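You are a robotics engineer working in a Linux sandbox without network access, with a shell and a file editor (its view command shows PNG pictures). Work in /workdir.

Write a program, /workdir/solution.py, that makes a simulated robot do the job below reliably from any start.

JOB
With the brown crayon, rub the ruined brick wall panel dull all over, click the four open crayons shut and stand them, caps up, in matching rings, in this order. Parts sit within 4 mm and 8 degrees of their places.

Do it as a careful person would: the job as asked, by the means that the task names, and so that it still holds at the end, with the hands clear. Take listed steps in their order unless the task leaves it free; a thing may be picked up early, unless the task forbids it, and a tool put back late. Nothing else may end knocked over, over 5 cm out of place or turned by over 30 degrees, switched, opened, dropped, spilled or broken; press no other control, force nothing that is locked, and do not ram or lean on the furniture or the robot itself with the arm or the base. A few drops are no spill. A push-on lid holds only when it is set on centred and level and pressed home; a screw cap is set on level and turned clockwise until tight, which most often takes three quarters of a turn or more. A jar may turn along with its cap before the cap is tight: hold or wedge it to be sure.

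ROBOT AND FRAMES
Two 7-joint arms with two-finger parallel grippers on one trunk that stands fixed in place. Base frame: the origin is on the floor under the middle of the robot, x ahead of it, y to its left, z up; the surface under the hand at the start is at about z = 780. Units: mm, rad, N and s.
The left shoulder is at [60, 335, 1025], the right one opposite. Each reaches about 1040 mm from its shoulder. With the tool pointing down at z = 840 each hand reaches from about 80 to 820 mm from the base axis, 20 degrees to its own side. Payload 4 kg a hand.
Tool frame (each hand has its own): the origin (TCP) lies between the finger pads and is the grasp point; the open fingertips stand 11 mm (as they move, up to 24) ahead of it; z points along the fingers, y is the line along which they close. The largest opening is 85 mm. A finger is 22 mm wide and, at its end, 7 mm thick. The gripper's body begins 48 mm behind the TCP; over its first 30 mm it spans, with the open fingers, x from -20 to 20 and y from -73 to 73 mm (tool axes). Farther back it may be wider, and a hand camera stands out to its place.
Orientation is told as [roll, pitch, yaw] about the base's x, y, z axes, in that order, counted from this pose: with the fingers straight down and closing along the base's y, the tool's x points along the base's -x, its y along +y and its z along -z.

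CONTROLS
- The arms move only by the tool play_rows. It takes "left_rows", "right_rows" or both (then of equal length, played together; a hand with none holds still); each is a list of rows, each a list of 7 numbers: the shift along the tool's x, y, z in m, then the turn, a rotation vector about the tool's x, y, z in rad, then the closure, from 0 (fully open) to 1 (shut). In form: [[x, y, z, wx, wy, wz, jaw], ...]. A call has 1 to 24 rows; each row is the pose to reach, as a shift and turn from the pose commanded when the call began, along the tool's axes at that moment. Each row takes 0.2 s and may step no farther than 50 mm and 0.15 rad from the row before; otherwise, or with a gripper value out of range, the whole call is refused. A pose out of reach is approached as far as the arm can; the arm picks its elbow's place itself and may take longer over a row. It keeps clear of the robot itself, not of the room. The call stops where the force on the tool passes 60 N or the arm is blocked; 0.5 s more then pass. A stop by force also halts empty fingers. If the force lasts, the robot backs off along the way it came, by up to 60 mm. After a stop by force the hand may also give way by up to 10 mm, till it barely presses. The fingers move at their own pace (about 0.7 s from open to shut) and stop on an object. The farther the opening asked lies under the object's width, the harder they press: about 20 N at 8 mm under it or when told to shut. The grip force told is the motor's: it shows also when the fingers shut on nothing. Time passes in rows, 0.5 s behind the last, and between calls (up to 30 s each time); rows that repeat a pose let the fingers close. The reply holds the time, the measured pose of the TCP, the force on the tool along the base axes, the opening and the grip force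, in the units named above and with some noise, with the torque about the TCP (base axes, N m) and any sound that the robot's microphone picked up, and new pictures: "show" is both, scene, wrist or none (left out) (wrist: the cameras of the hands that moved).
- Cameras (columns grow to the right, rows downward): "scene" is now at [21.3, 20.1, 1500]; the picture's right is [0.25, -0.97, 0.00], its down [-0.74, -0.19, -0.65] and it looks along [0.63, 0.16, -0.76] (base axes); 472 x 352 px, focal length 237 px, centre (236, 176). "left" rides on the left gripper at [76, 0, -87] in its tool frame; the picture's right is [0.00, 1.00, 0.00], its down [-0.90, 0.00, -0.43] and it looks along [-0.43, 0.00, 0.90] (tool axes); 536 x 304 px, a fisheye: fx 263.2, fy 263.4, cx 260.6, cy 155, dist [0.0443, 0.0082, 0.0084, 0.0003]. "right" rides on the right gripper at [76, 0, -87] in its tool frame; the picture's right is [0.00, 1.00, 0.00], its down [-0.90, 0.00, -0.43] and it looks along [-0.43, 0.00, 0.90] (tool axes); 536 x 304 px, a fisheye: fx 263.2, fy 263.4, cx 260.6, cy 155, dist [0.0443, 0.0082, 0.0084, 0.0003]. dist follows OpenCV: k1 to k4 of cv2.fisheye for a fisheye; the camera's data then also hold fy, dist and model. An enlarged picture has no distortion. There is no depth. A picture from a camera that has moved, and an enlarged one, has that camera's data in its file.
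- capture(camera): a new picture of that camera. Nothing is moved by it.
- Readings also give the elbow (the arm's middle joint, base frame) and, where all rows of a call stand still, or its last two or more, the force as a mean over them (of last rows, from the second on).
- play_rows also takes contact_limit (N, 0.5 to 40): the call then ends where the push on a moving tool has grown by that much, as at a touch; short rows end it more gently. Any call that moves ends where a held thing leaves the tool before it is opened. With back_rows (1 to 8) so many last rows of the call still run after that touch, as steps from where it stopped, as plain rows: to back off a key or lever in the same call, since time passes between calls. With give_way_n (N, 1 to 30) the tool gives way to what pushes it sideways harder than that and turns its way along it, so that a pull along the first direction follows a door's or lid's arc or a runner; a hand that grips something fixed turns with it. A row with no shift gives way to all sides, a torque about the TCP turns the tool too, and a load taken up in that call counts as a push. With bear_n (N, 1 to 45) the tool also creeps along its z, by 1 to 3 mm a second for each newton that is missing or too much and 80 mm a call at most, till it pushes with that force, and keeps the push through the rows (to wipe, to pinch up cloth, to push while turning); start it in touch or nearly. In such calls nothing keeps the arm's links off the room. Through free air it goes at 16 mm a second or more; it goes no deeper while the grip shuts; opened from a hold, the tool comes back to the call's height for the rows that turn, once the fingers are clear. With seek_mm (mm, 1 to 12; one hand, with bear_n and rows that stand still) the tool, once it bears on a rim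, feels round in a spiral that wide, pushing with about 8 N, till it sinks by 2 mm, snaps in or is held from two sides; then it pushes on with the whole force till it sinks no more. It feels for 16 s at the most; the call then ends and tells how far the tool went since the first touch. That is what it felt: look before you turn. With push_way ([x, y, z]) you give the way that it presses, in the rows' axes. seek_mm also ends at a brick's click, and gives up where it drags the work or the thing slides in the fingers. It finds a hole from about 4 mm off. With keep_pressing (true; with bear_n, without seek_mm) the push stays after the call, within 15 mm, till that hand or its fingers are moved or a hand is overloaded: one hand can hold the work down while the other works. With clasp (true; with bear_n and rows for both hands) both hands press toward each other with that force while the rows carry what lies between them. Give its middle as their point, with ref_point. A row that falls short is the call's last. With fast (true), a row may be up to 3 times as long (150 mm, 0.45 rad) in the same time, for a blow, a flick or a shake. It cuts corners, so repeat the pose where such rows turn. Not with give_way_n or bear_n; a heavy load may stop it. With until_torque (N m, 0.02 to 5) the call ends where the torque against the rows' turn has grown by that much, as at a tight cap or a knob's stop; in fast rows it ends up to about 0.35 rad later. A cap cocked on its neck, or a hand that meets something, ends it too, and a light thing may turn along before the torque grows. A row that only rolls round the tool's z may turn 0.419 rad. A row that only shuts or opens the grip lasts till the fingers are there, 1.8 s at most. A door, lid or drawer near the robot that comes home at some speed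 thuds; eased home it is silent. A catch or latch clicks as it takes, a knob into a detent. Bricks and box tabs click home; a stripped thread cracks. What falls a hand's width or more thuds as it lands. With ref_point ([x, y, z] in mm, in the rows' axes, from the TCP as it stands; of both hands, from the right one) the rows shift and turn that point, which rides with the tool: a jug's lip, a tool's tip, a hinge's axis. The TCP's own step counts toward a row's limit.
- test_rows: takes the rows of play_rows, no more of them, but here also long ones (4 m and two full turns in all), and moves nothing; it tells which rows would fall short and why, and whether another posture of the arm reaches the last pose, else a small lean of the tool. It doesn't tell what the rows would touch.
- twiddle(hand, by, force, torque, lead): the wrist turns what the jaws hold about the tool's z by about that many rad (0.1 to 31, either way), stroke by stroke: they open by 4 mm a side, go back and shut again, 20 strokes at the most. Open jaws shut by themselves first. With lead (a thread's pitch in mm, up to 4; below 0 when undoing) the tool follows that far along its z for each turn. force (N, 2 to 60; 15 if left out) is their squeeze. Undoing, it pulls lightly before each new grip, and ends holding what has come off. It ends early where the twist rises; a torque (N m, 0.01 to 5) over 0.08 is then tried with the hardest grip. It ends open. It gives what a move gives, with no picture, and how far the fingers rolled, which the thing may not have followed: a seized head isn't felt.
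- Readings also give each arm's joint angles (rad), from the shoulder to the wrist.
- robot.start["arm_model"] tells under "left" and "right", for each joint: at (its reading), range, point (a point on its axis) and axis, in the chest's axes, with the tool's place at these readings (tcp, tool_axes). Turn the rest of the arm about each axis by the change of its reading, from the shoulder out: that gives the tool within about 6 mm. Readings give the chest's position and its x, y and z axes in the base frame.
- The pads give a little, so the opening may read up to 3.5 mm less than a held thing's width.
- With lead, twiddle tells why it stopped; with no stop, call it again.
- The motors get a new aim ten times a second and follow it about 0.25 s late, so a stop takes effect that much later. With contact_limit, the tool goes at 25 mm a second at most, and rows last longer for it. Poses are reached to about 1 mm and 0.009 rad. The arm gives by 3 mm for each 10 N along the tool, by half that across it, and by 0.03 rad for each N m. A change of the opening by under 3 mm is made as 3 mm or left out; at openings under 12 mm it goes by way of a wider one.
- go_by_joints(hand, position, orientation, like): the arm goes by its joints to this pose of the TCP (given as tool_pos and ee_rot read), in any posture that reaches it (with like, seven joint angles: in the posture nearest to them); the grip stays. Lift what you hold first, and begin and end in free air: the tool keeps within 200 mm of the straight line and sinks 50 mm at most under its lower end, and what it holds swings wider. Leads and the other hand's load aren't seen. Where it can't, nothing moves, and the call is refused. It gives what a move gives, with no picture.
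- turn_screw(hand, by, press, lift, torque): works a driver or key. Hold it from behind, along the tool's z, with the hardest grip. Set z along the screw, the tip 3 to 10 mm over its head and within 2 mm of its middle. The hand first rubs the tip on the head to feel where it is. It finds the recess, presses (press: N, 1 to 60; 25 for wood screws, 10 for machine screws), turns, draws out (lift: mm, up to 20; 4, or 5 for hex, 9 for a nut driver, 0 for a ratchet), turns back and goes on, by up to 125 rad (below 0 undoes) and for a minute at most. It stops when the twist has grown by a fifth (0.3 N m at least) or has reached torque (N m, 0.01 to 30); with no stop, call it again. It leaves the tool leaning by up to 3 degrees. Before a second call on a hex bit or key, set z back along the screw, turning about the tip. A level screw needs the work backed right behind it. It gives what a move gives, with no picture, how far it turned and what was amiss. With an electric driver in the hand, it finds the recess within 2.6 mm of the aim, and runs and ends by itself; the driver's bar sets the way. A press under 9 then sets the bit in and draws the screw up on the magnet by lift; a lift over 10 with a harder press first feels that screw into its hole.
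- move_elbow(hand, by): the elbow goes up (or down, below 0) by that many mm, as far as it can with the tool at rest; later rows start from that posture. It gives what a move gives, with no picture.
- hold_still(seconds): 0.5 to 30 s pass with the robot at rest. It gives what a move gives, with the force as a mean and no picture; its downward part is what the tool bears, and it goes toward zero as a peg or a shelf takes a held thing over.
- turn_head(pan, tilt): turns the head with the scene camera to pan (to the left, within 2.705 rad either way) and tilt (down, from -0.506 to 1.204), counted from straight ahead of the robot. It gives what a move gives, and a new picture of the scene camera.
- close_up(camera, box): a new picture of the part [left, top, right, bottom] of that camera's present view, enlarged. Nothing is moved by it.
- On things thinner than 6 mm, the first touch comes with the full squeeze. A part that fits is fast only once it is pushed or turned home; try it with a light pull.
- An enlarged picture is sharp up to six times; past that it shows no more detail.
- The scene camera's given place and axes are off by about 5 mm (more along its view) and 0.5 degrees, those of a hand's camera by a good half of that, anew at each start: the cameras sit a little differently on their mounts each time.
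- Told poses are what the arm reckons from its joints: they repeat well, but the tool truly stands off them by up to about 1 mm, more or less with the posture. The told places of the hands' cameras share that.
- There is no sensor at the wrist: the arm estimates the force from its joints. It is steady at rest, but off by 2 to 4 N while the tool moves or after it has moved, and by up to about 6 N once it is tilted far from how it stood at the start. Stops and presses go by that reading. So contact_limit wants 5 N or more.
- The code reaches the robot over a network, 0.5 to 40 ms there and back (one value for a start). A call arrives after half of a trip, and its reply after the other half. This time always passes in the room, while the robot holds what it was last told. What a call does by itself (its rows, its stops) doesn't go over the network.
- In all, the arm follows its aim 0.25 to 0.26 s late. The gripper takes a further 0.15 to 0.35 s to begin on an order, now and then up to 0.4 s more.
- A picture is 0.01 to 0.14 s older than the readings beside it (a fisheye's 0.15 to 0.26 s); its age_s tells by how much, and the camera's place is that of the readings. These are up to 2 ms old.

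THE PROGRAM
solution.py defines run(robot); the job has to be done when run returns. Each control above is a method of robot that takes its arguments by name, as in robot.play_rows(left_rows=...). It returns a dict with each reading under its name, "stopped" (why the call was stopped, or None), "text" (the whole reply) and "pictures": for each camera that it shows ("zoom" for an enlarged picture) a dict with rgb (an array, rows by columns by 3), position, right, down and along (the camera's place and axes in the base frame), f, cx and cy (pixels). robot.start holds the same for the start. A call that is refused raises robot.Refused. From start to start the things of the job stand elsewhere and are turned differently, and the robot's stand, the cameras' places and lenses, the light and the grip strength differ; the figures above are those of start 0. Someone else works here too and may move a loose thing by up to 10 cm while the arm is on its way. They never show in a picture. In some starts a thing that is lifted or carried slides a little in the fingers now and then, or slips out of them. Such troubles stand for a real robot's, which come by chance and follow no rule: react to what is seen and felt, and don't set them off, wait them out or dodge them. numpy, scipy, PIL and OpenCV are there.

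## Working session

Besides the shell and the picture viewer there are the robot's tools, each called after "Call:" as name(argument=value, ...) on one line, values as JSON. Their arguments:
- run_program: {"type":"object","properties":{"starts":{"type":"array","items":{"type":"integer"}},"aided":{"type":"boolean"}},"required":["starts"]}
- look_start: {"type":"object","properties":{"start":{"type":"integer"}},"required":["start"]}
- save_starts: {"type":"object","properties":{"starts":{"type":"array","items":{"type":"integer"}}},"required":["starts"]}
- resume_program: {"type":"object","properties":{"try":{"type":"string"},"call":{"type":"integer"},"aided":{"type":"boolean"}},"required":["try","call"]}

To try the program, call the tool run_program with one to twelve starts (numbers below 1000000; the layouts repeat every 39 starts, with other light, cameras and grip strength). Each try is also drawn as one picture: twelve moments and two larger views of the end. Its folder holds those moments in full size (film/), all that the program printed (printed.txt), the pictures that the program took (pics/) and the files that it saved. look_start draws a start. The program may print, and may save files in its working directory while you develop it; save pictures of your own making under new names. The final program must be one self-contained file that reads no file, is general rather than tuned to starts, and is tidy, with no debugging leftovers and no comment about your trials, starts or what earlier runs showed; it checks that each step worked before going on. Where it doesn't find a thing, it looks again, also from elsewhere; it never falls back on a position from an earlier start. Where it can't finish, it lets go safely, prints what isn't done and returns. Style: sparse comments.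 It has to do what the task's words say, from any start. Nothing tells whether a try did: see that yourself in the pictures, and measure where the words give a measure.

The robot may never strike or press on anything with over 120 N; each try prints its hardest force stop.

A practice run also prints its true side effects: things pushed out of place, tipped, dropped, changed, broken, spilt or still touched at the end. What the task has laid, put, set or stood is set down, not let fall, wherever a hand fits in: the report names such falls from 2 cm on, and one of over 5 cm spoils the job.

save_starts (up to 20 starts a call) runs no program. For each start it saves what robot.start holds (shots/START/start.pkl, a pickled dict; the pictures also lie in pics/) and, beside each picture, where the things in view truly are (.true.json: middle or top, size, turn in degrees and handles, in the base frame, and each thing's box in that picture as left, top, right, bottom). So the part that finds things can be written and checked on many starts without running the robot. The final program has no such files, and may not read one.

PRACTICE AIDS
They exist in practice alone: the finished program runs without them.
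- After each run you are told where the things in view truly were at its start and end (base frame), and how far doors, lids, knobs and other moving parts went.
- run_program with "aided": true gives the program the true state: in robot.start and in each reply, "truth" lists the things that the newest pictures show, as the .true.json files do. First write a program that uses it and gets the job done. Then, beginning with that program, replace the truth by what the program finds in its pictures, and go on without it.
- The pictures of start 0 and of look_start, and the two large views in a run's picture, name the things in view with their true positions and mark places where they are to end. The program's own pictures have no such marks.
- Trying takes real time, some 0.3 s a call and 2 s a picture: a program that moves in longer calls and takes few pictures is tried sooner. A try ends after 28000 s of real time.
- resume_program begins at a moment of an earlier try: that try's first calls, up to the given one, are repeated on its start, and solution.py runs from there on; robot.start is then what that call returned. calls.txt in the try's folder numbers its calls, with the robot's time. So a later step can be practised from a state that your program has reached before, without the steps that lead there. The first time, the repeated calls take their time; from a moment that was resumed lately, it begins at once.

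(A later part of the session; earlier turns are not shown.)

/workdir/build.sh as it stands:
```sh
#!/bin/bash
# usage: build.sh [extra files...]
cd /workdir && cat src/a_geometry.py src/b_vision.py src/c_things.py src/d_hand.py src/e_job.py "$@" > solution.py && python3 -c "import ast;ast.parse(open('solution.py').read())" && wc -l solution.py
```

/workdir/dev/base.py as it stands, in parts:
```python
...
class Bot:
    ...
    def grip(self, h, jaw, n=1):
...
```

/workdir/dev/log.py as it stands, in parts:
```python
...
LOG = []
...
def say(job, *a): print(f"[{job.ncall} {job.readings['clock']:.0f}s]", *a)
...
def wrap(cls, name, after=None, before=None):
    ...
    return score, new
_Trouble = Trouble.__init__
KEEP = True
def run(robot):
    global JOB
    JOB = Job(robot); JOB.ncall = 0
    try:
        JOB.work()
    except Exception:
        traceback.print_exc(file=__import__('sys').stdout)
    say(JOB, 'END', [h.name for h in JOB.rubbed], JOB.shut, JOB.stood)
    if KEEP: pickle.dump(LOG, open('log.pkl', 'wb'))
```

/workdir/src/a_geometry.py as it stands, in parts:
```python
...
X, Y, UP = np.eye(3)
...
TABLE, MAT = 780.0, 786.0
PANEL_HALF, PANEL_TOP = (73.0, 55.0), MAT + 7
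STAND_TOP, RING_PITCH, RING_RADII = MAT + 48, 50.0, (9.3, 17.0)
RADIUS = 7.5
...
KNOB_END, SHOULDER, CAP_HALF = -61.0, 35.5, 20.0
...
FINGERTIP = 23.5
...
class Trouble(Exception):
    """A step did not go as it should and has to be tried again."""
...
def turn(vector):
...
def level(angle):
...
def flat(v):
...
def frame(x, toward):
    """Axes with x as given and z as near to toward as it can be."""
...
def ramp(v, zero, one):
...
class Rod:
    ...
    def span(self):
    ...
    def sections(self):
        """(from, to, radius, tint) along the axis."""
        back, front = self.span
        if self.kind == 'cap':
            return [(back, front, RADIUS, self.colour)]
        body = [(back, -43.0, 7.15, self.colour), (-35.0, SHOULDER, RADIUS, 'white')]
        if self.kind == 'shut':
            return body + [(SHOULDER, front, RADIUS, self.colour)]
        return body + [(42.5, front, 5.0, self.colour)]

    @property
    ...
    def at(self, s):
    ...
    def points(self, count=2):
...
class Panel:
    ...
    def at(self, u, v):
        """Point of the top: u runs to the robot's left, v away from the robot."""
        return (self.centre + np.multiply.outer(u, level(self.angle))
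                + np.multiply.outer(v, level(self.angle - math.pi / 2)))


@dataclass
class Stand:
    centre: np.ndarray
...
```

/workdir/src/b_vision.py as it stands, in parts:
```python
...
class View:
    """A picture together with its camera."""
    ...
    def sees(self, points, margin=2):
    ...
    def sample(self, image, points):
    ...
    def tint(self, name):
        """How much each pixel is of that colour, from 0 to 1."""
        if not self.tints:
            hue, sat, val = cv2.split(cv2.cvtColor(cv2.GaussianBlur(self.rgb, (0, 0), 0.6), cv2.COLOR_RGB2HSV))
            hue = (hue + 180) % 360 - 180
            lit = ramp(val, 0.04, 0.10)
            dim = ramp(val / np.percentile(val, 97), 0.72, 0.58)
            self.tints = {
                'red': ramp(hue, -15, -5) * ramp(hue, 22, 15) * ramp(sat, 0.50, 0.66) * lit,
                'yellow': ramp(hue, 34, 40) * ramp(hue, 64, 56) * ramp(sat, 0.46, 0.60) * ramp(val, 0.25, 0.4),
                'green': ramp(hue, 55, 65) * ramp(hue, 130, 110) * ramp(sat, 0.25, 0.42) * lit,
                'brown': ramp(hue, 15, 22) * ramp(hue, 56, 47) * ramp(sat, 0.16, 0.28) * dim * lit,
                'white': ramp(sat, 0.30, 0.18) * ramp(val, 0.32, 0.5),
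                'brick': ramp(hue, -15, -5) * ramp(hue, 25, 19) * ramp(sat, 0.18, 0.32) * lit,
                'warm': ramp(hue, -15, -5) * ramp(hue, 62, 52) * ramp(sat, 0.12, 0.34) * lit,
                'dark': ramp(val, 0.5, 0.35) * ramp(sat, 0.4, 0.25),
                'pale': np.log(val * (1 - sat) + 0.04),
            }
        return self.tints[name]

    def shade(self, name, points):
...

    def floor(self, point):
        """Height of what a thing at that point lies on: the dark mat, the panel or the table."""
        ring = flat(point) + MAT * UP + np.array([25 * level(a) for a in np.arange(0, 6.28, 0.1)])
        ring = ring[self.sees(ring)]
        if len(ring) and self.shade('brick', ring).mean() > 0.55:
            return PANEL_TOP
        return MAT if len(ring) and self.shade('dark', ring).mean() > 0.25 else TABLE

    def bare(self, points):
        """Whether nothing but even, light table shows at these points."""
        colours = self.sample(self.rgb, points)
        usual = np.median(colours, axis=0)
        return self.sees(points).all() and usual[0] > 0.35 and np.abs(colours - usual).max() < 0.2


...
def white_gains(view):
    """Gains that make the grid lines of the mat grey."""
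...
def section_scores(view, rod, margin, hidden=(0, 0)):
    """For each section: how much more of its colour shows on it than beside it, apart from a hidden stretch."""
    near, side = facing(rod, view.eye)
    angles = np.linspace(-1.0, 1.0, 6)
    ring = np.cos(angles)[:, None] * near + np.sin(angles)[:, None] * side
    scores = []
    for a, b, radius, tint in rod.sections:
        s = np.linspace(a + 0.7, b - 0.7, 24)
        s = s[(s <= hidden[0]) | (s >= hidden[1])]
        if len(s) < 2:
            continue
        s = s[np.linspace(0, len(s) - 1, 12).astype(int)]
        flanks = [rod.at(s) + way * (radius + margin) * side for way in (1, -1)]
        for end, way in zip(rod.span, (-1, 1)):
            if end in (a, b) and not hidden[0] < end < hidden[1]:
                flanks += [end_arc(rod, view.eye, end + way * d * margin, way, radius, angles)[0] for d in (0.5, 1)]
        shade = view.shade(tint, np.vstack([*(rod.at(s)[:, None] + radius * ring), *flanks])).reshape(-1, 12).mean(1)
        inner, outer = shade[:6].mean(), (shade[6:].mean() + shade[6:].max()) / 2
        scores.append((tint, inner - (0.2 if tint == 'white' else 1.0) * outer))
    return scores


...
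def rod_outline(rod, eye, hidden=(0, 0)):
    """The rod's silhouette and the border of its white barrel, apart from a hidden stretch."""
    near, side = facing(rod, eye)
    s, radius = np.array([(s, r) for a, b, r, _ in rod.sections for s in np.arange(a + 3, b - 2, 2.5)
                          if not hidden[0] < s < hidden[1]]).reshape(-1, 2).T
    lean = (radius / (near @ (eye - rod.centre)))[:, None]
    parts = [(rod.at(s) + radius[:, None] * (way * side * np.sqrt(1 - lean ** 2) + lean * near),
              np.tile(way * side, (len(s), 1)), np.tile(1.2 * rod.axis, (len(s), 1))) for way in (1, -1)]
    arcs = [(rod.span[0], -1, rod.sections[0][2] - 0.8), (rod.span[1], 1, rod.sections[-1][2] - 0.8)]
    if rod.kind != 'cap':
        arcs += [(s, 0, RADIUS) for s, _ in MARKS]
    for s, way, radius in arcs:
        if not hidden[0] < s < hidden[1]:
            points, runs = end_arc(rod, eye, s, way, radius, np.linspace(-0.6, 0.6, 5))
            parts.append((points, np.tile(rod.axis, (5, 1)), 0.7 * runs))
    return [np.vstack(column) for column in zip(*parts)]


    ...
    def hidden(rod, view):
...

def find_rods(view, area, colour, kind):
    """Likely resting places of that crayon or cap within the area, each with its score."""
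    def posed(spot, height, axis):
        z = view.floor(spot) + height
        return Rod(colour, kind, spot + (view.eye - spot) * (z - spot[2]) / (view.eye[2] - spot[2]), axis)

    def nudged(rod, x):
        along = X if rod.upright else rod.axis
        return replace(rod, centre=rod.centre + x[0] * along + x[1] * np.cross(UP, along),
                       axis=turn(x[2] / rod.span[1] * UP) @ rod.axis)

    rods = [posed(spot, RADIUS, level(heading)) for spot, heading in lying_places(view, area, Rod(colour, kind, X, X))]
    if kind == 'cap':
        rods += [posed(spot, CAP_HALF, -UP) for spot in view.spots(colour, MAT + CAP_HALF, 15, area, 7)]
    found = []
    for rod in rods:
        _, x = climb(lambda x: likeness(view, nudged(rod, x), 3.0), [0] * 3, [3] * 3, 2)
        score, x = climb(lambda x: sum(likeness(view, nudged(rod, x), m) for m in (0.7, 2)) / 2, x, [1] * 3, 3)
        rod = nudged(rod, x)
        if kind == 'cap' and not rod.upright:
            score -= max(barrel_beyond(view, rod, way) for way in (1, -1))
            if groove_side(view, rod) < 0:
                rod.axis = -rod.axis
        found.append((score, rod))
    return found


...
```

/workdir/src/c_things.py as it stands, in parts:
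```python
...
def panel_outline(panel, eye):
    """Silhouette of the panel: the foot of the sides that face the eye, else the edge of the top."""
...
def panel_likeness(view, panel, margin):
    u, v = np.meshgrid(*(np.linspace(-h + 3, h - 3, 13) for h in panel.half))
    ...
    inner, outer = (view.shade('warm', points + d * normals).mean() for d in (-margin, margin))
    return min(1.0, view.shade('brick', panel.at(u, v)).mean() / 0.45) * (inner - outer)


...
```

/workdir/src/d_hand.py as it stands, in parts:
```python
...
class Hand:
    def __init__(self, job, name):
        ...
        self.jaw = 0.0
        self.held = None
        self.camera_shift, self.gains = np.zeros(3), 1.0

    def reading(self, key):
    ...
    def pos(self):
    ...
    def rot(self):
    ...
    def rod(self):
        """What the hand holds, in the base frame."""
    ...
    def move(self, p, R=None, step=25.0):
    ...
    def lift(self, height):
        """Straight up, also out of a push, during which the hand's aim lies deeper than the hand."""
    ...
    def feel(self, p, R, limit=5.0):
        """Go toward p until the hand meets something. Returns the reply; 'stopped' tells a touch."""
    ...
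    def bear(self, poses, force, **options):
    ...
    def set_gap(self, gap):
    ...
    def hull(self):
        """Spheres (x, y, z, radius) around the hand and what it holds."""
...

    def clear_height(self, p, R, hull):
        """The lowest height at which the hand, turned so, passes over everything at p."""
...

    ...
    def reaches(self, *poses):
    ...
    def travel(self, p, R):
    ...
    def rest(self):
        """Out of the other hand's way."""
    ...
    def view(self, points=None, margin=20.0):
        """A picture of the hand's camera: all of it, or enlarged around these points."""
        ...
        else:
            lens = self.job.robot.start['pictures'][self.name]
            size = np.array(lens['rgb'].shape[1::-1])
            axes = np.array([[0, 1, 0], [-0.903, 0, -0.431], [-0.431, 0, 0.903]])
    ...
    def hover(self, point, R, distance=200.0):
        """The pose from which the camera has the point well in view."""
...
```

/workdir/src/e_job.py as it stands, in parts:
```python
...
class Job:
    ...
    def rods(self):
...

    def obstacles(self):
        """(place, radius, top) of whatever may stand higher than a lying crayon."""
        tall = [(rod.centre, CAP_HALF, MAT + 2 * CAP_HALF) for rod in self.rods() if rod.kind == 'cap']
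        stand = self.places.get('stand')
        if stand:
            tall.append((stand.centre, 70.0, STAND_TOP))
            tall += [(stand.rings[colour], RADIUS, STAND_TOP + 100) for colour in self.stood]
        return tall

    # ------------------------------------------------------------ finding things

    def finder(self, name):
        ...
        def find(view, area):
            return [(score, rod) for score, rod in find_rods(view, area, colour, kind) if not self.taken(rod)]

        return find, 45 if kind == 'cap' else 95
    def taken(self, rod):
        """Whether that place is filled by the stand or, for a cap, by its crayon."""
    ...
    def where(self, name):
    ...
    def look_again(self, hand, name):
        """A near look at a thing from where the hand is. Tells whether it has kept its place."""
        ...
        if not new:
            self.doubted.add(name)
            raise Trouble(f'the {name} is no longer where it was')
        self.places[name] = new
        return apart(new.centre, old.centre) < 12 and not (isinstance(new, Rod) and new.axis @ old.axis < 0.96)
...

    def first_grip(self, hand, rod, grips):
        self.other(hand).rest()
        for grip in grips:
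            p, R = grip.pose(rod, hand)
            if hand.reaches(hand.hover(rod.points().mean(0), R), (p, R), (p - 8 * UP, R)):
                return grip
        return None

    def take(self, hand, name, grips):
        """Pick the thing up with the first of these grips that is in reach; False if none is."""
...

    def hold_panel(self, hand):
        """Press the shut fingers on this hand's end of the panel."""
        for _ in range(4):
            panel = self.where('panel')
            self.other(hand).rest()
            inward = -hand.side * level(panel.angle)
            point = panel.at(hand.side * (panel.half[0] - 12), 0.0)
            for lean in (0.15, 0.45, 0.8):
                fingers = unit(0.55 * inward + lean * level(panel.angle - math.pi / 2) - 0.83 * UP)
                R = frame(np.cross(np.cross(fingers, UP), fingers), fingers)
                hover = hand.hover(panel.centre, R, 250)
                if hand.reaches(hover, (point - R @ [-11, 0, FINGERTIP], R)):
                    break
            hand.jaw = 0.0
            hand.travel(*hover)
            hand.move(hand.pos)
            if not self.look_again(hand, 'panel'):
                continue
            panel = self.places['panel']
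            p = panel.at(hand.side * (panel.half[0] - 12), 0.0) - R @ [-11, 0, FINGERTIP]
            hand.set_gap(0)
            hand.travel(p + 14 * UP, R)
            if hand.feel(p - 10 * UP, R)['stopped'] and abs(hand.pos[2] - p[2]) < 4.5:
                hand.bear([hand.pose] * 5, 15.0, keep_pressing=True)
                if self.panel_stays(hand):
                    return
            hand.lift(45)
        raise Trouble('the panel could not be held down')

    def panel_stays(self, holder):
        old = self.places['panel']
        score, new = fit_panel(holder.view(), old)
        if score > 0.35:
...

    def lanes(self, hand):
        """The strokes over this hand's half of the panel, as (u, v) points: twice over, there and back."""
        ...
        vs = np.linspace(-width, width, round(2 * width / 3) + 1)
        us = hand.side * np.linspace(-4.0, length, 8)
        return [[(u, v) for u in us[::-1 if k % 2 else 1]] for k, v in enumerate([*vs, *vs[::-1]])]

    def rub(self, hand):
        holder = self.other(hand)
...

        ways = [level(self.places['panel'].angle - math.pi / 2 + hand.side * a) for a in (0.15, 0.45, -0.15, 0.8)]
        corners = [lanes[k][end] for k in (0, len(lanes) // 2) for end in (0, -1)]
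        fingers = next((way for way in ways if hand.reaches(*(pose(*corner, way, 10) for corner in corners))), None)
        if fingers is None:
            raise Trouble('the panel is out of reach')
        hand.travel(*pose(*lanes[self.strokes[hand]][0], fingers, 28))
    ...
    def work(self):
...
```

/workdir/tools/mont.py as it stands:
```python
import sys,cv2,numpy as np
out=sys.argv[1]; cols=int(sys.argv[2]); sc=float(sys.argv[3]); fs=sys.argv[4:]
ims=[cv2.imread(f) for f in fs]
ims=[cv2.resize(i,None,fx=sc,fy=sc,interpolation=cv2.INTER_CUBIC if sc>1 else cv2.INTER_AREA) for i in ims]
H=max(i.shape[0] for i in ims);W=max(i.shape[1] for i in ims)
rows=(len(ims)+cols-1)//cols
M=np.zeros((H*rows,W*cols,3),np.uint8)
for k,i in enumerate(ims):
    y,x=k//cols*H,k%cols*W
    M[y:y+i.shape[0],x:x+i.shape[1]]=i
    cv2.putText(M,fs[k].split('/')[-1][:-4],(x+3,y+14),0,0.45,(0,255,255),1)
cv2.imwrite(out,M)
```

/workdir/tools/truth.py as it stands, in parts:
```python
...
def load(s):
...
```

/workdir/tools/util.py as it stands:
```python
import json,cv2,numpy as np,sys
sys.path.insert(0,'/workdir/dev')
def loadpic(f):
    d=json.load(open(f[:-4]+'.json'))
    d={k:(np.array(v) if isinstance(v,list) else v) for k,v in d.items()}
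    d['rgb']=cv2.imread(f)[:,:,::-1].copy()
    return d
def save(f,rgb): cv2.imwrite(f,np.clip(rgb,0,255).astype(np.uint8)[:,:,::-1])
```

```bash
cd /workdir; python3 - <<'EOF'
p='src/d_hand.py'; s=open(p).read()
s=s.replace('''    def clear_height(self, p, R, hull):''','''    def clearance(self, p, R):
        """The room between the hand at that pose and the other hand or anything tall."""
        other = self.job.other(self)
        mine, theirs = self.hull(), other.hull()
        centres = mine[:, :3] @ R.T + p
        gaps = [np.linalg.norm(centres[:, None] - (theirs[:, :3] @ other.rot.T + other.pos), axis=-1) - theirs[:, 3]]
        for centre, radius, top in self.job.obstacles():
            beside = np.linalg.norm((centres - centre)[:, :2], axis=1) - radius
            gaps.append(np.hypot(np.maximum(beside, 0), np.maximum(centres[:, 2] - top, 0)))
        return (np.column_stack(gaps).min(1) - mine[:, 3]).min()

    def choose(self, options, poses):
        """The first option whose poses are in reach and clear of everything, else the roomiest in reach."""
        rooms = [min(4.0, *(self.clearance(*pose) for pose in poses(option))) for option in options]
        for k in np.argsort(np.negative(rooms), kind='stable'):
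            if rooms[k] > -12 and self.reaches(*poses(options[k])):
                return options[k]
        return None

    def clear_height(self, p, R, hull):''')
open(p,'w').write(s)

p='src/e_job.py'; s=open(p).read()
s=s.replace('''        tall = [(rod.centre, CAP_HALF, MAT + 2 * CAP_HALF) for rod in self.rods() if rod.kind == 'cap']
        stand = self.places.get('stand')
        if stand:
            tall.append((stand.centre, 70.0, STAND_TOP))
''','''        tall = [(rod.centre, RADIUS, rod.centre[2] + CAP_HALF) for rod in self.rods() if rod.upright]
        stand = self.places.get('stand')
        if stand:
            tall += [(ring, 34.0, STAND_TOP) for ring in stand.rings.values()]
''')
s=s.replace('''            self.doubted.add(name)
            raise Trouble(f'the {name} is no longer where it was')
''','''            self.doubted.add(name)
            return False
''')
old=s[s.index("    def hold_panel(self"):s.index("    def panel_stays(self")]
new='''    def hold_panel(self, hand):
        """Press the shut fingers on this hand's end of the panel."""
        def pose(option):
            v, heading, lean = option
            panel = self.places['panel']
            fingers = math.sin(lean) * level(panel.angle - math.pi / 2 - hand.side * heading) - math.cos(lean) * UP
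            R = frame(np.cross(np.cross(fingers, UP), fingers), fingers)
            return panel.at(hand.side * (panel.half[0] - 12), v) - R @ [-11, 0, FINGERTIP], R

        for _ in range(5):
            panel = self.where('panel')
            self.other(hand).rest()
            hand.jaw = 0.0
            options = list(itertools.product((0.0, -30.0, 30.0), (1.35, 1.05, 0.75, 1.65), (0.8, 0.65)))
            option = hand.choose(options, lambda option: [hand.hover(panel.centre, pose(option)[1], 250), pose(option)])
            if not option:
                raise Trouble('there is no room to hold the panel')
            hand.travel(*hand.hover(panel.centre, pose(option)[1], 250))
            hand.move(hand.pos)
            if not self.look_again(hand, 'panel'):
                continue
            p, R = pose(option)
            hand.set_gap(0)
            hand.travel(p + 14 * UP, R)
            if hand.feel(p - 10 * UP, R)['stopped'] and abs(hand.pos[2] - p[2]) < 4.5:
                hand.bear([hand.pose] * 5, 15.0, keep_pressing=True)
                if self.panel_stays(hand):
                    return
            hand.lift(45)
        raise Trouble('the panel could not be held down')

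'''
s=s.replace(old,new)
s=s.replace("us = hand.side * np.linspace(-4.0, length, 8)","us = hand.side * np.linspace(length, -4.0, 8)")
old=s[s.index("        ways = [level(self.places['panel'].angle"):s.index("        if fingers is None:\n            raise Trouble('the panel is out")]
new='''        ways = [level(self.places['panel'].angle - math.pi / 2 - hand.side * a) for a in (0.3, 0.45, 0.6, 0.15, 0.8, 0.0)]
        corners = [lanes[k][end] for k in (0, len(lanes) // 2) for end in (0, -1)]
        fingers = hand.choose(ways, lambda way: [pose(*corner, way) for corner in corners])
'''
s=s.replace(old,new)
old=s[s.index("    def first_grip(self"):s.index("    def take(self")]
new='''    def first_grip(self, hand, rod, grips):
        def poses(grip):
            p, R = grip.pose(rod, hand)
            return [hand.hover(rod.points().mean(0), R), (p, R), (p - 6 * UP, R)]

        self.other(hand).rest()
        return hand.choose(grips, poses)

'''
s=s.replace(old,new)
open(p,'w').write(s)
EOF
grep -n "def hull" -A8 src/d_hand.py
```

```text
100:    def hull(self):
101-        """Spheres (x, y, z, radius) around the hand and what it holds."""
102-        half = max(self.gap, 85 * (1 - self.jaw)) / 2
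103-        spheres = [(0, way * (half + y), z, r) for way in (1, -1) for y, z, r in ((3, 12, 13), (12, -30, 22))]
104-        spheres += [(0, 0, z, 50) for z in (-95, -160, -230, -300)] + [(*(CAMERA + y * Y), 28) for y in (-30, 30)]
105-        if self.held:
106-            spheres += [(*point, RADIUS) for point in self.held.points(6)]
107-        return np.array(spheres, float)
108-
```

```bash
cd /workdir; python3 - <<'EOF'
p='src/d_hand.py'; s=open(p).read()
s=s.replace('''    def hull(self):
        """Spheres (x, y, z, radius) around the hand and what it holds."""
        half = max(self.gap, 85 * (1 - self.jaw)) / 2
''','''    def hull(self, gap=None):
        """Spheres (x, y, z, radius) around the hand and what it holds."""
        half = (max(self.gap, 85 * (1 - self.jaw)) if gap is None else gap) / 2
''')
s=s.replace('''    def clearance(self, p, R):
        """The room between the hand at that pose and the other hand or anything tall."""
        other = self.job.other(self)
        mine, theirs = self.hull(), other.hull()
''','''    def clearance(self, p, R, gap, target):
        """The room between the hand at that pose and the other hand or any thing but its target."""
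        other = self.job.other(self)
        mine, theirs = self.hull(gap), other.hull()
''')
s=s.replace('''        for centre, radius, top in self.job.obstacles():
            beside =''','''        for centre, radius, top in self.job.obstacles(target):
            beside =''')
s=s.replace("    def choose(self, options, poses):","    def choose(self, options, poses, gap=None, target=None):")
s=s.replace("self.clearance(*pose) for pose","self.clearance(*pose, gap, target) for pose")
open(p,'w').write(s)
p='src/e_job.py'; s=open(p).read()
old=s[s.index("    def obstacles(self"):s.index("    # ------------------------------------------------------------ finding things")]
new='''    def obstacles(self, target=None):
        """Upright cylinders (place, radius, top) around the things."""
        found = [(point, RADIUS, point[2] + (0.0 if rod.upright else RADIUS))
                 for rod in self.rods() if rod is not target for point in rod.points(7)]
        stand = self.places.get('stand')
        if stand:
            found += [(ring, 34.0, STAND_TOP) for ring in stand.rings.values()]
            found += [(stand.rings[colour], RADIUS, STAND_TOP + 100) for colour in self.stood]
        return found

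'''
s=s.replace(old,new)
s=s.replace("return hand.choose(grips, poses)","return hand.choose(grips, poses, 30, rod)")
s=s.replace("pose(option)[1], 250), pose(option)])","pose(option)[1], 250), pose(option)], 0)")
open(p,'w').write(s)
EOF
./build.sh dev/log.py
```

```text
1435 solution.py
```

Call:
run_program(starts=[4], aided=true)

```text
start 4: the program ran to its end; ended at 851 s after 429 calls; force stops 0; side effects: crayon brown is still touched; picture: runs/020_start4/film.png
truly, at the start (base frame, mm): brown crayon middle [529.0, -204.0, 794.0], turned -128.0 degrees; ruined brick wall panel middle [663.0, -145.0, 790.0], turned -104.0 degrees; crayon stand middle [660.0, 95.0, 810.0], turned -90.0 degrees; red crayon middle [555.0, 65.0, 794.0], turned 0.0 degrees; green crayon middle [500.0, 65.0, 794.0], turned 0.0 degrees; yellow crayon middle [775.0, -270.0, 794.0], turned 0.0 degrees; red crayon cap middle [630.0, -10.0, 794.0], turned 90.0 degrees; brown crayon cap middle [630.0, -290.0, 806.0], turned -90.0 degrees; green crayon cap middle [515.0, -60.0, 794.0], turned 90.0 degrees; yellow crayon cap middle [700.0, -260.0, 794.0], turned 90.0 degrees; brown crayon twist knob middle [497.0, -244.0, 794.0], turned to 1260.0 degrees (shut 0.0, open 1260.0); green crayon twist knob middle [500.0, 117.0, 794.0], turned to 630.0 degrees (shut 0.0, open 1260.0); wet paste panel middle [520.0, -425.0, 782.0], turned -96.0 degrees; green crayon stick middle [500.0, 26.0, 794.0], slid to 14.0 (shut 0.0, open 28.0); red crayon twist knob middle [555.0, 117.0, 794.0], turned to 630.0 degrees (shut 0.0, open 1260.0); red crayon stick middle [555.0, 26.0, 794.0], slid to 14.0 (shut 0.0, open 28.0)
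truly, at the end (base frame, mm): brown crayon middle [380.0, 357.0, 869.0], turned 58.0 degrees; ruined brick wall panel middle [664.0, -145.0, 790.0], turned -104.0 degrees; crayon stand middle [660.0, 95.0, 810.0], turned -90.0 degrees; red crayon middle [555.0, 65.0, 794.0], turned 0.0 degrees; green crayon middle [500.0, 65.0, 794.0], turned 0.0 degrees; yellow crayon middle [775.0, -270.0, 794.0], turned 0.0 degrees; red crayon cap middle [630.0, -10.0, 794.0], turned 90.0 degrees; brown crayon cap middle [630.0, -290.0, 806.0], turned -90.0 degrees; green crayon cap middle [515.0, -60.0, 794.0], turned 90.0 degrees; yellow crayon cap middle [700.0, -260.0, 794.0], turned 90.0 degrees; brown crayon stick middle [361.0, 327.0, 837.0], slid to 21.9 (shut 0.0, open 28.0); brown crayon twist knob middle [400.0, 389.0, 904.0], turned to 986.2 degrees (shut 0.0, open 1260.0); blank grey board middle [515.0, 380.0, 781.0], turned -93.0 degrees; glazed brick panel middle [525.0, 230.0, 782.0], turned -85.0 degrees; paste spreader middle [525.0, 500.0, 784.0], turned -12.0 degrees; blank grey board middle [605.0, 385.0, 781.0], turned -86.0 degrees
truly, parts that move: brown crayon twist knob turns from 0 (shut) to 1260 (open) degrees: 1260 at the start, 986.2 to 1260 on the way, 986.2 at the end; green crayon twist knob turns from 0 (shut) to 1260 (open) degrees: 630 at the start, 630 to 630 on the way, 630 at the end; green crayon stick slides from 0 (shut) to 28 (open) mm: 14 at the start, 14 to 14 on the way, 14 at the end; red crayon twist knob turns from 0 (shut) to 1260 (open) degrees: 630 at the start, 630 to 630 on the way, 630 at the end; red crayon stick slides from 0 (shut) to 28 (open) mm: 14 at the start, 14 to 14 on the way, 14 at the end; brown crayon stick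 slides from 0 (shut) to 28 (open) mm: 28 at the start, 21.9 to 28 on the way, 21.9 at the end; yellow crayon twist knob turns from 0 (shut) to 1260 (open) degrees: 630 at the start, 630 to 630 on the way, 630 at the end; yellow crayon stick slides from 0 (shut) to 28 (open) mm: 14 at the start, 14 to 14 on the way, 14 at the end
.5] 180 err [-0.2 -1.  -1. ] axerr [-0.   0.4 -0. ]
[280 621s]   feel left True short [ 0.2 -0.3  7.7] F [-0.6  2.   0.8] 
[283 625s] took left brown crayon roll 0.0 gap 14.4 35.7 [-18.3   0.    7.1] [ 7.1 -0.   7.1] q [ 0.1  1.2 -0.8  1.3  0.2  1.6  2.3]
[289 637s] look right panel False NOT FOUND
[294 645s] spot right panel NOT FOUND
[298 650s] spot right panel NOT FOUND
[302 656s] spot right panel NOT FOUND
[306 661s] spot right panel NOT FOUND
[310 666s] spot right panel NOT FOUND
[313 671s] spot right panel NOT FOUND
[316 676s] spot right panel NOT FOUND
Trouble: the panel is not to be seen.
[316 676s] == let_go 
[318 679s] == lay left
[322 689s]    held brown crayon n1 sc 0.88 prior-true [-0.7 -2.2 -0.2  5.9 -0.2] fit-true [ 1.1 -0.8  0.1  2.4 -0.5]
[324 692s]   feel left True short [-0.   0.2 14.7] F [-0.9  1.1  2.6] 
[328 697s] == rub left
[333 702s] look left brown crayon True [377.   50.8 787.5] -180 err [-4.6  0.8 -5.3] axerr [-0.  -0.8  0. ]
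[337 709s]   feel left True short [-0.5  0.1  7.5] F [-0.6  1.2  0.8] 
[340 713s] took left brown crayon roll 0.0 gap 14.4 35.7 [-18.8  -0.    6.7] [ 7.1 -0.   7. ] q [ 0.1  1.2 -0.8  1.2  0.2  1.6  2.3]
[345 724s] spot right panel NOT FOUND
[349 729s] spot right panel NOT FOUND
[353 734s] spot right panel NOT FOUND
[357 739s] spot right panel NOT FOUND
[361 744s] spot right panel NOT FOUND
[364 749s] spot right panel NOT FOUND
[367 754s] spot right panel NOT FOUND
Trouble: the panel is not to be seen.
[367 754s] == let_go 
[369 757s] == lay left
[373 767s]    held brown crayon n1 sc 0.88 prior-true [-6.6 -0.3 -0.9  0.   0.1] fit-true [ 0.2 -1.6 -0.8  0.7  0. ]
[375 770s]   feel left True short [ 0.4 -0.3 15. ] F [-1.4  1.5  3.1] 
[379 775s] == rub left
[384 780s] look left brown crayon True [370.9  49.5 787.5] 180 err [ 0.4 -0.5 -0.3] axerr [-0.   0.2  0. ]
[388 788s]   feel left True short [-0.4  0.2  7.6] F [-1.7  1.6  0.5] 
[391 792s] took left brown crayon roll 0.0 gap 14.4 35.5 [-18.7  -0.    6.8] [ 7.1 -0.   7.1] q [ 0.1  1.2 -0.9  1.3  0.3  1.6  2.3]
[396 803s] spot right panel [ 662.7 -143.9  793. ] 75.3 err [-1.3  1.1]
[402 812s] look right panel False NOT FOUND
[407 820s] spot right panel NOT FOUND
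[411 825s] spot right panel NOT FOUND
[415 830s] spot right panel NOT FOUND
[419 835s] spot right panel NOT FOUND
[423 841s] spot right panel NOT FOUND
[426 846s] spot right panel NOT FOUND
[429 851s] spot right panel NOT FOUND
Trouble: the panel is not to be seen.
[429 851s] END ['right'] set() set()
```

```bash
cd /workdir; grep -v "spot\|NOT FOUND" runs/020_start4/printed.txt | sed -n '4,48p' | cut -c1-150; ls runs/020_start4/pics/*.png | xargs -n1 basename | tr '\n' ' ' | sed 's/.png//g' | cut -c300-1400
```

```text
[40 89s] look right brown crayon True [ 530.3 -202.3  793.5] 51 err [ 1.1 -0.1  1.9] axerr [-0.1 -0.1 -0.1]
[44 97s]   feel right True short [ 0.  -0.1  8.1] F [ 0.8 -0.7  2.1] 
[47 100s] took right brown crayon roll 0.0 gap 14.4 35.8 [-18.7  -0.    7.5] [7.1 0.  7.1] q [-0.2  0.7 -0.2  2.2 -1.9  0.6  2.8]
[52 111s] look left panel True [ 662.7 -145.8  793. ] 76.0 err [-0.3 -0.8]
[55 118s]   feel left True short [ 0.6 -0.1  9.7] F [-1.5 -2.3  0.9] 
[57 120s] stays True [ 664.3 -142.   793. ] 75.9 err [0.3 3. ]
[60 125s]    held brown crayon n1 sc 0.72 prior-true [ 2.  -0.4 -0.4 -0.  -0.1] fit-true [-0.4  0.1 -0.5  1.  -0.1]
[62 128s]   feel right True short [-0.7  0.1  9.1] F [0.7 0.5 0.2] 
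[70 162s] stays True [ 663.3 -146.3  793. ] 75.9 err [-0.7 -1.3]
[71 162s]    held brown crayon n1 sc 1.00 prior-true [-0.5  1.2  0.1  4.8  0.9] fit-true [-0.9  1.3  0.2  3.4  0.8] CHEAT 0.53
[73 165s]   feel right True short [-0.4  0.2  7.5] F [2.  1.4 1.4] 
[81 198s] stays True [ 663.4 -146.2  793. ] 75.9 err [-0.6 -1.2]
[82 198s]    held brown crayon n1 sc 0.66 prior-true [ 0.9 -0.2 -1.2  0.9 -1.8] fit-true [-0.7 -0.3 -1.   1.1  0.3]
[84 201s]   feel right True short [ 0.4 -0.   7.6] F [1.8 2.9 1.3] 
[91 228s] stays True [ 662.7 -149.5  793. ] 75.9 err [-1.3 -4.5]
[92 228s]    held brown crayon n1 sc 1.00 prior-true [-0.1 -0.6  0.2  2.7  2.1] fit-true [-0.2  2.2 -0.1  0.4  0.1] CHEAT 0.47
[94 232s]   feel right True short [0.6 0.1 4.2] F [2.2 2.4 1.2] 
[102 265s] stays True [ 663.6 -146.3  793. ] 75.9 err [-0.4 -1.3]
[103 265s]    held brown crayon n1 sc 1.00 prior-true [ 0.5 -0.   0.  -0.9 -1.8] fit-true [ 0.1  3.3  0.3 -5.3 -0.4] CHEAT 0.04
[105 268s]   feel right True short [-0.4  0.5  3.3] F [-1.3  0.2  0.7] 
[109 277s] stays True [ 663.6 -146.3  793. ] 75.9 err [-0.4 -1.3]
[110 278s] == lay right
[114 290s]    held brown crayon n1 sc 0.90 prior-true [-2.4 -0.8 -0.1  1.3  1.1] fit-true [-0.2 -1.9 -0.1  1.   0.4]
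[116 293s]   feel right True short [ 0.5  0.2 15.3] F [-0.9  1.4  4.7] 
[120 297s] == rub left
[126 309s] look left brown crayon True [370.1  50.8 787.5] -180 err [ 0.3 -0.2 -0.4] axerr [ 0.  -0.2  0. ]
[130 316s]   feel left True short [0.2 0.1 7.4] F [-1.4  0.7  3.1] 
[133 320s] took left brown crayon roll 0.0 gap 14.4 35.8 [-18.1  -0.    7. ] [7.1 0.  7.1] q [ 0.2  1.1 -0.5  1.3  0.   1.5  2.5]
[138 332s] look right panel True [ 663.6 -143.6  793. ] 75.5 err [-0.4  1.4]
[141 339s]   feel right True short [0.1 0.2 9.8] F [ 2.8 -1.6  2.7] 
[143 341s] stays True [ 663.9 -143.   793. ] 75.3 err [-0.1  2. ]
[146 346s]    held brown crayon n1 sc 0.66 prior-true [ 0.4 -0.9 -1.2  0.3 -0.5] fit-true [ 0.2 -1.1 -0.8 -0.4 -0.1]
[148 349s]   feel left True short [ 0.3 -0.   3.5] F [ 0.  -2.4 -0.7] 
[156 382s] stays True [ 663.7 -142.9  793. ] 75.5 err [-0.3  2.1]
[157 382s]    held brown crayon n1 sc 0.35 prior-true [ 1.6 -1.1 -1.1  1.5  0.4] fit-true [ 0.5 -1.5 -1.4  1.2  0.1]
[159 385s]   feel left False short [ 0.1 -0.4  3.1] F [-1.4 -2.9  3.1] 
Trouble: the crayon did not meet the panel.
[159 385s] == let_go 
[161 387s] == lay left
[165 397s]    held brown crayon n1 sc 0.88 prior-true [-0.1 -0.9 -0.1  1.1 -0. ] fit-true [ 0.5 -1.5 -0.   0.2 -0.4]
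[167 400s]   feel left True short [-0.2 -0.4 14.9] F [-0.6  0.9  1.2] 
[171 405s] == rub left
[176 410s] look left brown crayon True [370.4  49.5 787.5] 180 err [ 0.1 -0.5 -0.6] axerr [-0.   0.4 -0. ]
[180 417s]   feel left True short [-0.1 -0.4  7.7] F [-1.5  1.6  0.8] 
[183 421s] took left brown crayon roll 0.0 gap 14.4 35.2 [-18.2   0.    7.1] [ 7.1 -0.   7.1] q [ 0.2  1.1 -0.7  1.3  0.2  1.5  2.3]
t 132_zoom 139_left 145_zoom 158_zoom 171_zoom 176_right 180_zoom 191_right 192_zoom 201_zoom 213_zoom 226_zoom 231_right 234_zoom 246_right 247_zoom 258_right 259_zoom 268_zoom 279_zoom 292_zoom 297_right 300_zoom 309_zoom 320_zoom 333_zoom 334_right 338_right 339_zoom 342_right 343_zoom 346_right 347_zoom 350_right 351_zoom 355_right 356_zoom 359_right 362_right 368_zoom 380_zoom 391_right 392_zoom 395_right 396_zoom 399_right 400_zoom 404_right 405_zoom 408_right 409_zoom 412_right 415_right 421_zoom 433_zoom 444_right 445_zoom 450_zoom 451_right 455_right 456_zoom 460_right 461_zoom 464_right 465_zoom 468_right 469_zoom 472_right 473_zoom 476_right 479_right 
```

```bash
cd /workdir; grep -v "spot\|NOT FOUND" runs/020_start4/printed.txt | sed -n '49,72p' | cut -c1-150;  python3 tools/mont.py /tmp/m.png 3 0.9 runs/020_start4/pics/{132_zoom,333_zoom,339_zoom,450_zoom,180_zoom,259_zoom}.png
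```

```text
[188 433s] look right panel True [ 663.5 -143.5  793. ] 75.5 err [0.5 1.5]
[191 440s]   feel right True short [-0.3  0.1  9.9] F [ 0.6 -0.5  1.7] 
[193 442s] stays True [ 663.7 -143.1  793. ] 75.3 err [0.7 1.9]
[196 446s]    held brown crayon n1 sc 1.00 prior-true [ 0.2 -0.1 -1.6 -0.  -0. ] fit-true [ 0.1  1.3 -1.3  8.4  0.1] CHEAT 0.71
[198 450s]   feel left True short [-0.4  0.1  3.1] F [ 0.7 -1.8 -0.3] 
[206 483s] stays True [ 663.6 -143.1  793. ] 75.3 err [-0.4  1.9]
[207 483s]    held brown crayon n1 sc 1.00 prior-true [ 1.2 -0.5  0.7  1.4 -0.1] fit-true [ 0.2  0.4 -0.8  4.1 -0.5] CHEAT 0.56
[209 486s]   feel left True short [0.1 0.4 3.3] F [-0.2 -1.4  1.5] 
[217 519s] stays True [ 663.5 -143.   793. ] 75.5 err [-0.5  2. ]
[218 519s]    held brown crayon n1 sc 0.36 prior-true [ 0.6  0.3 -0.8 -0.3  1. ] fit-true [ 0.4  0.1 -1.  -1.4 -0.3]
[220 522s]   feel left False short [0.7 0.2 2.1] F [-1.4 -2.3  4.1] 
Trouble: the crayon did not meet the panel.
[220 522s] == let_go 
[222 524s] == lay left
[226 535s]    held brown crayon n1 sc 0.88 prior-true [ 0.1 -0.4  0.1 -1.8 -0.1] fit-true [ 0.6 -1.6 -0.5 -0.5  0.1]
[228 538s]   feel left True short [ 0.4 -0.6 14.9] F [-1.6  3.2  2.7] 
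[232 543s] == rub left
[237 548s] look left brown crayon True [370.7  49.3 787.5] 179 err [ 0.5 -0.8 -0.2] axerr [-0.  0. -0.]
[241 555s]   feel left True short [0.2 0.6 7.6] F [-1.6  1.7  3.2] 
[244 559s] took left brown crayon roll 0.0 gap 14.4 35.7 [-18.5  -0.    7. ] [ 7.1 -0.   7.1] q [ 0.1  1.2 -0.9  1.3  0.3  1.6  2.3]
[249 571s] look right panel True [ 663.5 -143.4  793. ] 75.5 err [0.5 1.6]
[252 578s]   feel right True short [ 0.3 -1.   9.9] F [1.3 0.2 3.8] 
[254 580s] stays True [ 664.  -142.5  793. ] 75.3 err [-0.   2.5]
[257 585s]    held brown crayon n1 sc 1.00 prior-true [ 0.2 -0.4 -1.6  0.1 -0.3] fit-true [ 0.6  0.9 -1.5 13.7 -0.7] CHEAT 0.66
```

View /tmp/m.png

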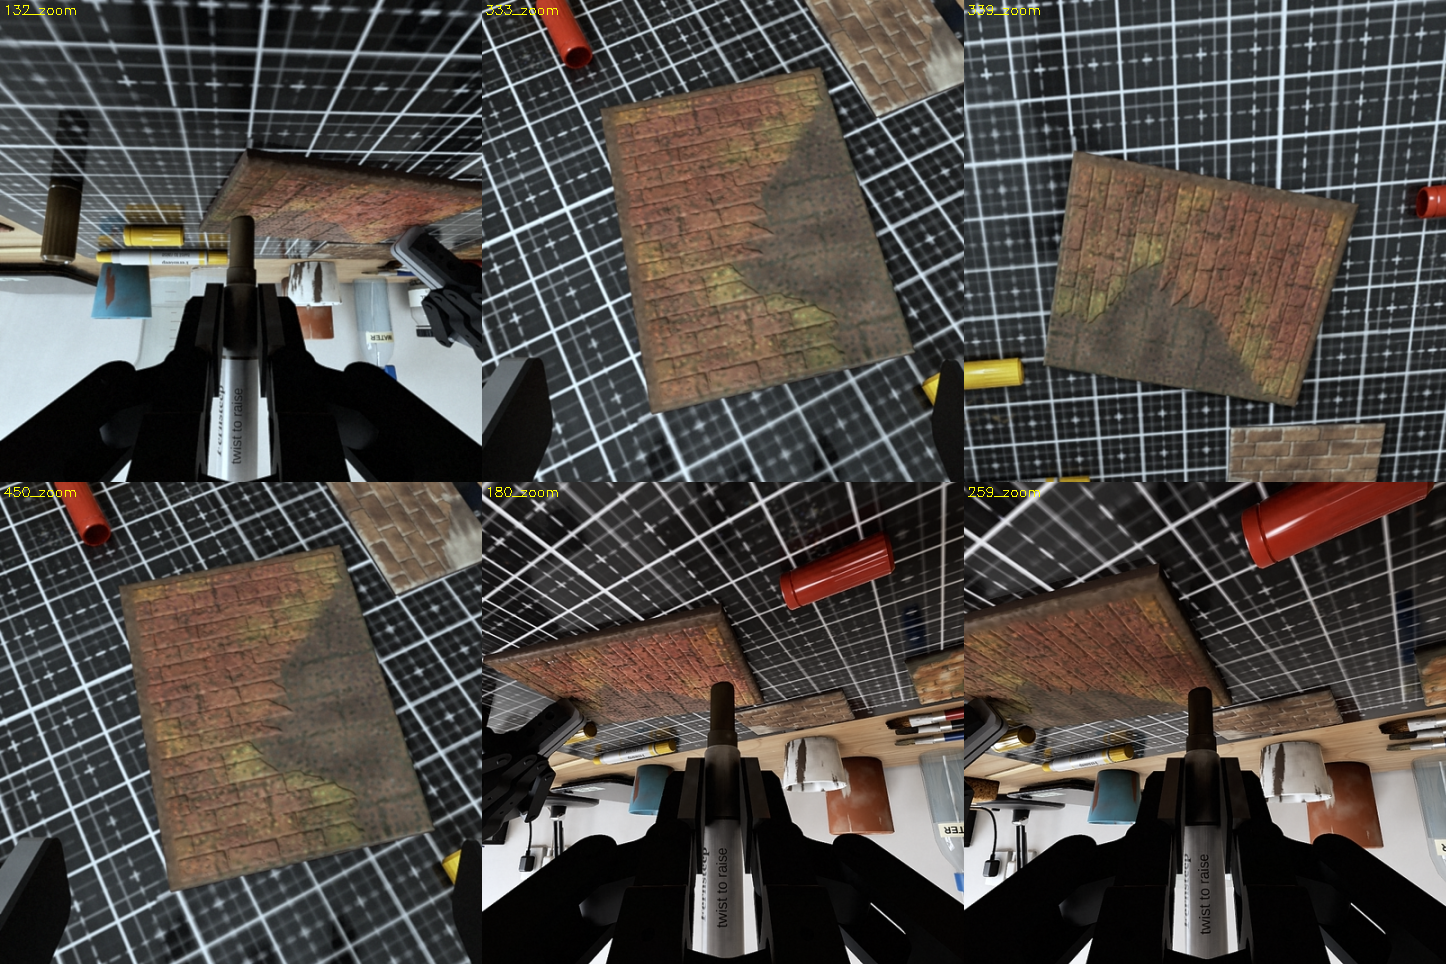

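```bash
cd /workdir; head -12 runs/020_start4/calls.txt | cut -c1-120; tail -2 runs/020_start4/calls.txt | cut -c1-120; wc -l runs/020_start4/calls.txt; ls runs/020_start4; cat > /tmp/e.py <<'EOF'
exec(open('/workdir/tools/lib.py').read())
P=Panel(np.array([663.7,-145,793.]),math.radians(76))
for f,g in (('333_zoom','017_right'),('339_zoom','017_right'),('450_zoom','017_right'),('047_zoom','017_right')):
    try: v=View(loadpic(f'/workdir/runs/020_start4/pics/{f}.png'),0,white_gains(View(loadpic(f'/workdir/runs/020_start4/pics/{g}.png'))))
    except Exception as e: print(e); continue
    hsv=cv2.cvtColor(cv2.GaussianBlur(v.rgb,(0,0),.6),cv2.COLOR_RGB2HSV); hsv[...,0]=(hsv[...,0]+180)%360-180
    u,w=np.meshgrid(np.linspace(-68,68,40),np.linspace(-50,50,40))
    a=v.sample(hsv,P.at(u,w)).reshape(-1,3)
    pts,n,_=panel_outline(P,v.eye); b=v.sample(hsv,np.vstack([pts+d*n for d in (6,8,10,12,14)]))
    print(f,'in hue',np.percentile(a[:,0],[5,25,50,75,95]),'sat',np.percentile(a[:,1],[5,25,50,75,95]),'val',np.percentile(a[:,2],[5,50,95]),'| out hue',np.percentile(b[:,0],[5,50,95]),'sat',np.percentile(b[:,1],[5,50,95]))
EOF
python3 /tmp/e.py
```

```text
1 1.8 s go_by_joints
2 8.2 s go_by_joints
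3 12.9 s play_rows
4 13.0 s close_up
5 16.2 s play_rows
6 17.1 s play_rows
7 17.2 s capture
8 21.9 s play_rows
9 26.7 s play_rows
10 26.7 s close_up
11 29.9 s play_rows
12 30.9 s play_rows
428 850.6 s play_rows
429 850.6 s capture
429 runs/020_start4/calls.txt
calls.txt
film
film.png
log.pkl
pics
printed.txt
solution.py
333_zoom in hue [16.58 20.8  25.67 30.71 39.13] sat [0.23 0.3  0.42 0.47 0.5 ] val [0.34 0.48 0.62] | out hue [-166.96 -116.71  143.75] sat [0.01 0.03 0.07]
339_zoom in hue [16.51 20.69 25.68 30.16 38.86] sat [0.24 0.3  0.43 0.47 0.5 ] val [0.33 0.45 0.58] | out hue [-167.64 -139.31  133.5 ] sat [0.01 0.03 0.08]
450_zoom in hue [16.43 20.63 25.72 30.59 39.26] sat [0.24 0.3  0.43 0.47 0.5 ] val [0.32 0.46 0.59] | out hue [-164.87 -116.89  135.66] sat [0.01 0.03 0.07]
[Errno 2] No such file or directory: '/workdir/runs/020_start4/pics/047_zoom.json'
```

```bash
cd /workdir; python3 - <<'EOF'
p='src/b_vision.py'; s=open(p).read()
s=s.replace("'brick': ramp(hue, -15, -5) * ramp(hue, 25, 19) * ramp(sat, 0.18, 0.32) * lit,","'brick': ramp(hue, -15, -5) * ramp(hue, 33, 26) * ramp(sat, 0.15, 0.28) * lit,")
s=s.replace("'warm': ramp(hue, -15, -5) * ramp(hue, 62, 52) * ramp(sat, 0.12, 0.34) * lit,","'warm': ramp(hue, -15, -5) * ramp(hue, 62, 52) * ramp(sat, 0.09, 0.24) * lit,")
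old=s[s.index("    def floor(self"):s.index("    def bare(self")]
new='''    def floor(self, point):
        """Height of what a thing at that point lies on: the dark mat or the table."""
        ring = flat(point) + MAT * UP + np.array([25 * level(a) for a in np.arange(0, 6.28, 0.1)])
        ring = ring[self.sees(ring)]
        return MAT if len(ring) and self.shade('dark', ring).mean() > 0.25 else TABLE

'''
s=s.replace(old,new)
s=s.replace("def find_rods(view, area, colour, kind):","def find_rods(view, area, colour, kind, panel=None):")
s=s.replace("        z = view.floor(spot) + height\n","        z = (PANEL_TOP if panel and panel.holds(spot) else view.floor(spot)) + height\n")
# the wax may stand out by any length
s=s.replace("""        for end, way in zip(rod.span, (-1, 1)):
            if end in (a, b) and not hidden[0] < end < hidden[1]:
""","""        for end, way, _ in rod.ends:
            if end in (a, b) and not hidden[0] < end < hidden[1]:
""")
s=s.replace("    arcs = [(rod.span[0], -1, rod.sections[0][2] - 0.8), (rod.span[1], 1, rod.sections[-1][2] - 0.8)]\n","    arcs = [(s, way, radius - 0.8) for s, way, radius in rod.ends]\n")
open(p,'w').write(s)
p='src/a_geometry.py'; s=open(p).read()
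s=s.replace("""        return body + [(42.5, front, 5.0, self.colour)]
""","""        return body + [(42.5, 56.5, 5.0, self.colour)]

    @property
    def ends(self):
        \"\"\"(place, way, radius) of each end but the wax, which may stand out more or less.\"\"\"
        ends = [(self.span[0], -1, self.sections[0][2]), (self.span[1], 1, RADIUS)]
        return ends[:1] if self.kind == 'open' else ends
""")
s=s.replace("""                + np.multiply.outer(v, level(self.angle - math.pi / 2)))
""","""                + np.multiply.outer(v, level(self.angle - math.pi / 2)))

    def holds(self, point):
        return np.all(np.abs((turn(-self.angle * UP) @ (point - self.centre))[:2]) < self.half)
""")
open(p,'w').write(s)
p='src/c_things.py'; s=open(p).read()
s=s.replace(".mean() / 0.45) * (inner - outer)",".mean() / 0.35) * (inner - outer)")
open(p,'w').write(s)
p='src/d_hand.py'; s=open(p).read()
s=s.replace("""        self.camera_shift, self.gains = np.zeros(3), 1.0
""","""        self.lens = job.readings['pictures'][name]
        self.camera_shift, self.gains = np.zeros(3), 1.0
""")
s=s.replace("            lens = self.job.robot.start['pictures'][self.name]\n            size = np.array(lens['rgb']","            lens = self.lens\n            size = np.array(lens['rgb']")
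open(p,'w').write(s)
p='src/e_job.py'; s=open(p).read()
s=s.replace("""            return [(score, rod) for score, rod in find_rods(view, area, colour, kind) if not self.taken(rod)]
""","""            found = find_rods(view, area, colour, kind, self.places.get('panel'))
            return [(score, rod) for score, rod in found if not self.taken(rod)]
""")
old=s[s.index("    def lanes(self"):s.index("    def rub(self")]
new='''    def lanes(self, hand, skew):
        """Zigzag strokes over this hand's half of the panel, as (u, v) points: away from the robot and back."""
        length, width = (half - 4.5 for half in self.places['panel'].half)
        us = np.linspace(length, -4.0, 8)
        rise = math.tan(skew) * (us - us.mean())
        count = 2 * math.ceil((width + abs(rise[0])) / 3)
        vs = np.linspace(-1, 1, count + 1) * (width + abs(rise[0]))
        vs = np.r_[vs, vs[-2::-1] + 0.0]
        return [list(zip(hand.side * us[::way], np.clip(np.linspace(a, b, 8) + rise[::way], -width, width)))
                for a, b, way in zip(vs, vs[1:], itertools.cycle((1, -1)))]

'''
s=s.replace(old,new)
open(p,'w').write(s)
p='dev/log.py'; s=open(p).read()
old=s[s.index("_Trouble = Trouble.__init__"):]
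new='''KEEP = True
RESUME = None
def enc(t): return t and (type(t).__name__, t.__dict__)
def dec(t): return t and globals()[t[0]](**t[1])
def checkpoint(j):
    st = dict(places={k: enc(v) for k, v in j.places.items()}, blocked=[enc(b) for b in j.blocked],
              views=[(v.data, v.eye) for v in j.table_views],
              hands=[dict(jaw=h.jaw, lens=h.lens, camera_shift=h.camera_shift, gains=h.gains) for h in j.hands], held=[enc(h.held) for h in j.hands],
              strokes=[j.strokes[h] for h in j.hands], rubbed=[h.name for h in j.rubbed], plain={k: getattr(j, k) for k in ('doubted', 'shut', 'stood', 'ncall')})
    pickle.dump(st, open(f'ck_{j.ncall}.pkl', 'wb'))
def restore(robot, f):
    st = pickle.load(open(f, 'rb'))
    robot.start['pictures'] = dict(left=None, right=None)
    j = Job(robot)
    j.places = {k: dec(v) for k, v in st['places'].items()}; j.blocked = [dec(b) for b in st['blocked']]
    j.table_views = [View(d, e - np.array(d['position'])) for d, e in st['views']]
    for h, d, held, n in zip(j.hands, st['hands'], st['held'], st['strokes']):
        h.__dict__.update(d); h.held = dec(held); j.strokes[h] = n
    j.rubbed = {h for h in j.hands if h.name in st['rubbed']}; j.__dict__.update(st['plain'])
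    return j
for n in ('rub', 'cap', 'stand_up', 'look_at_stand'):
    wrap(Job, n, before=lambda j, *a: checkpoint(j))
def tweak(job): pass
def run(robot):
    global JOB
    if RESUME: JOB = restore(robot, RESUME)
    else: JOB = Job(robot); JOB.ncall = 0
    try:
        tweak(JOB)
        JOB.work()
    except (Exception, SystemExit):
        traceback.print_exc(file=__import__('sys').stdout, limit=-3)
    say(JOB, 'END', [h.name for h in JOB.rubbed], JOB.shut, JOB.stood)
    if KEEP: pickle.dump(LOG, open('log.pkl', 'wb'))
'''
s=s.replace(old,new)
open(p,'w').write(s)
EOF
grep -n "def rub" -A45 src/e_job.py | head -5
```

```text
344:    def rub(self, hand):
345-        holder = self.other(hand)
346-        self.fetch(hand, 'brown crayon', RUBBING_GRIP)
347-        self.hold_panel(holder)
348-        lanes = self.lanes(hand)
```

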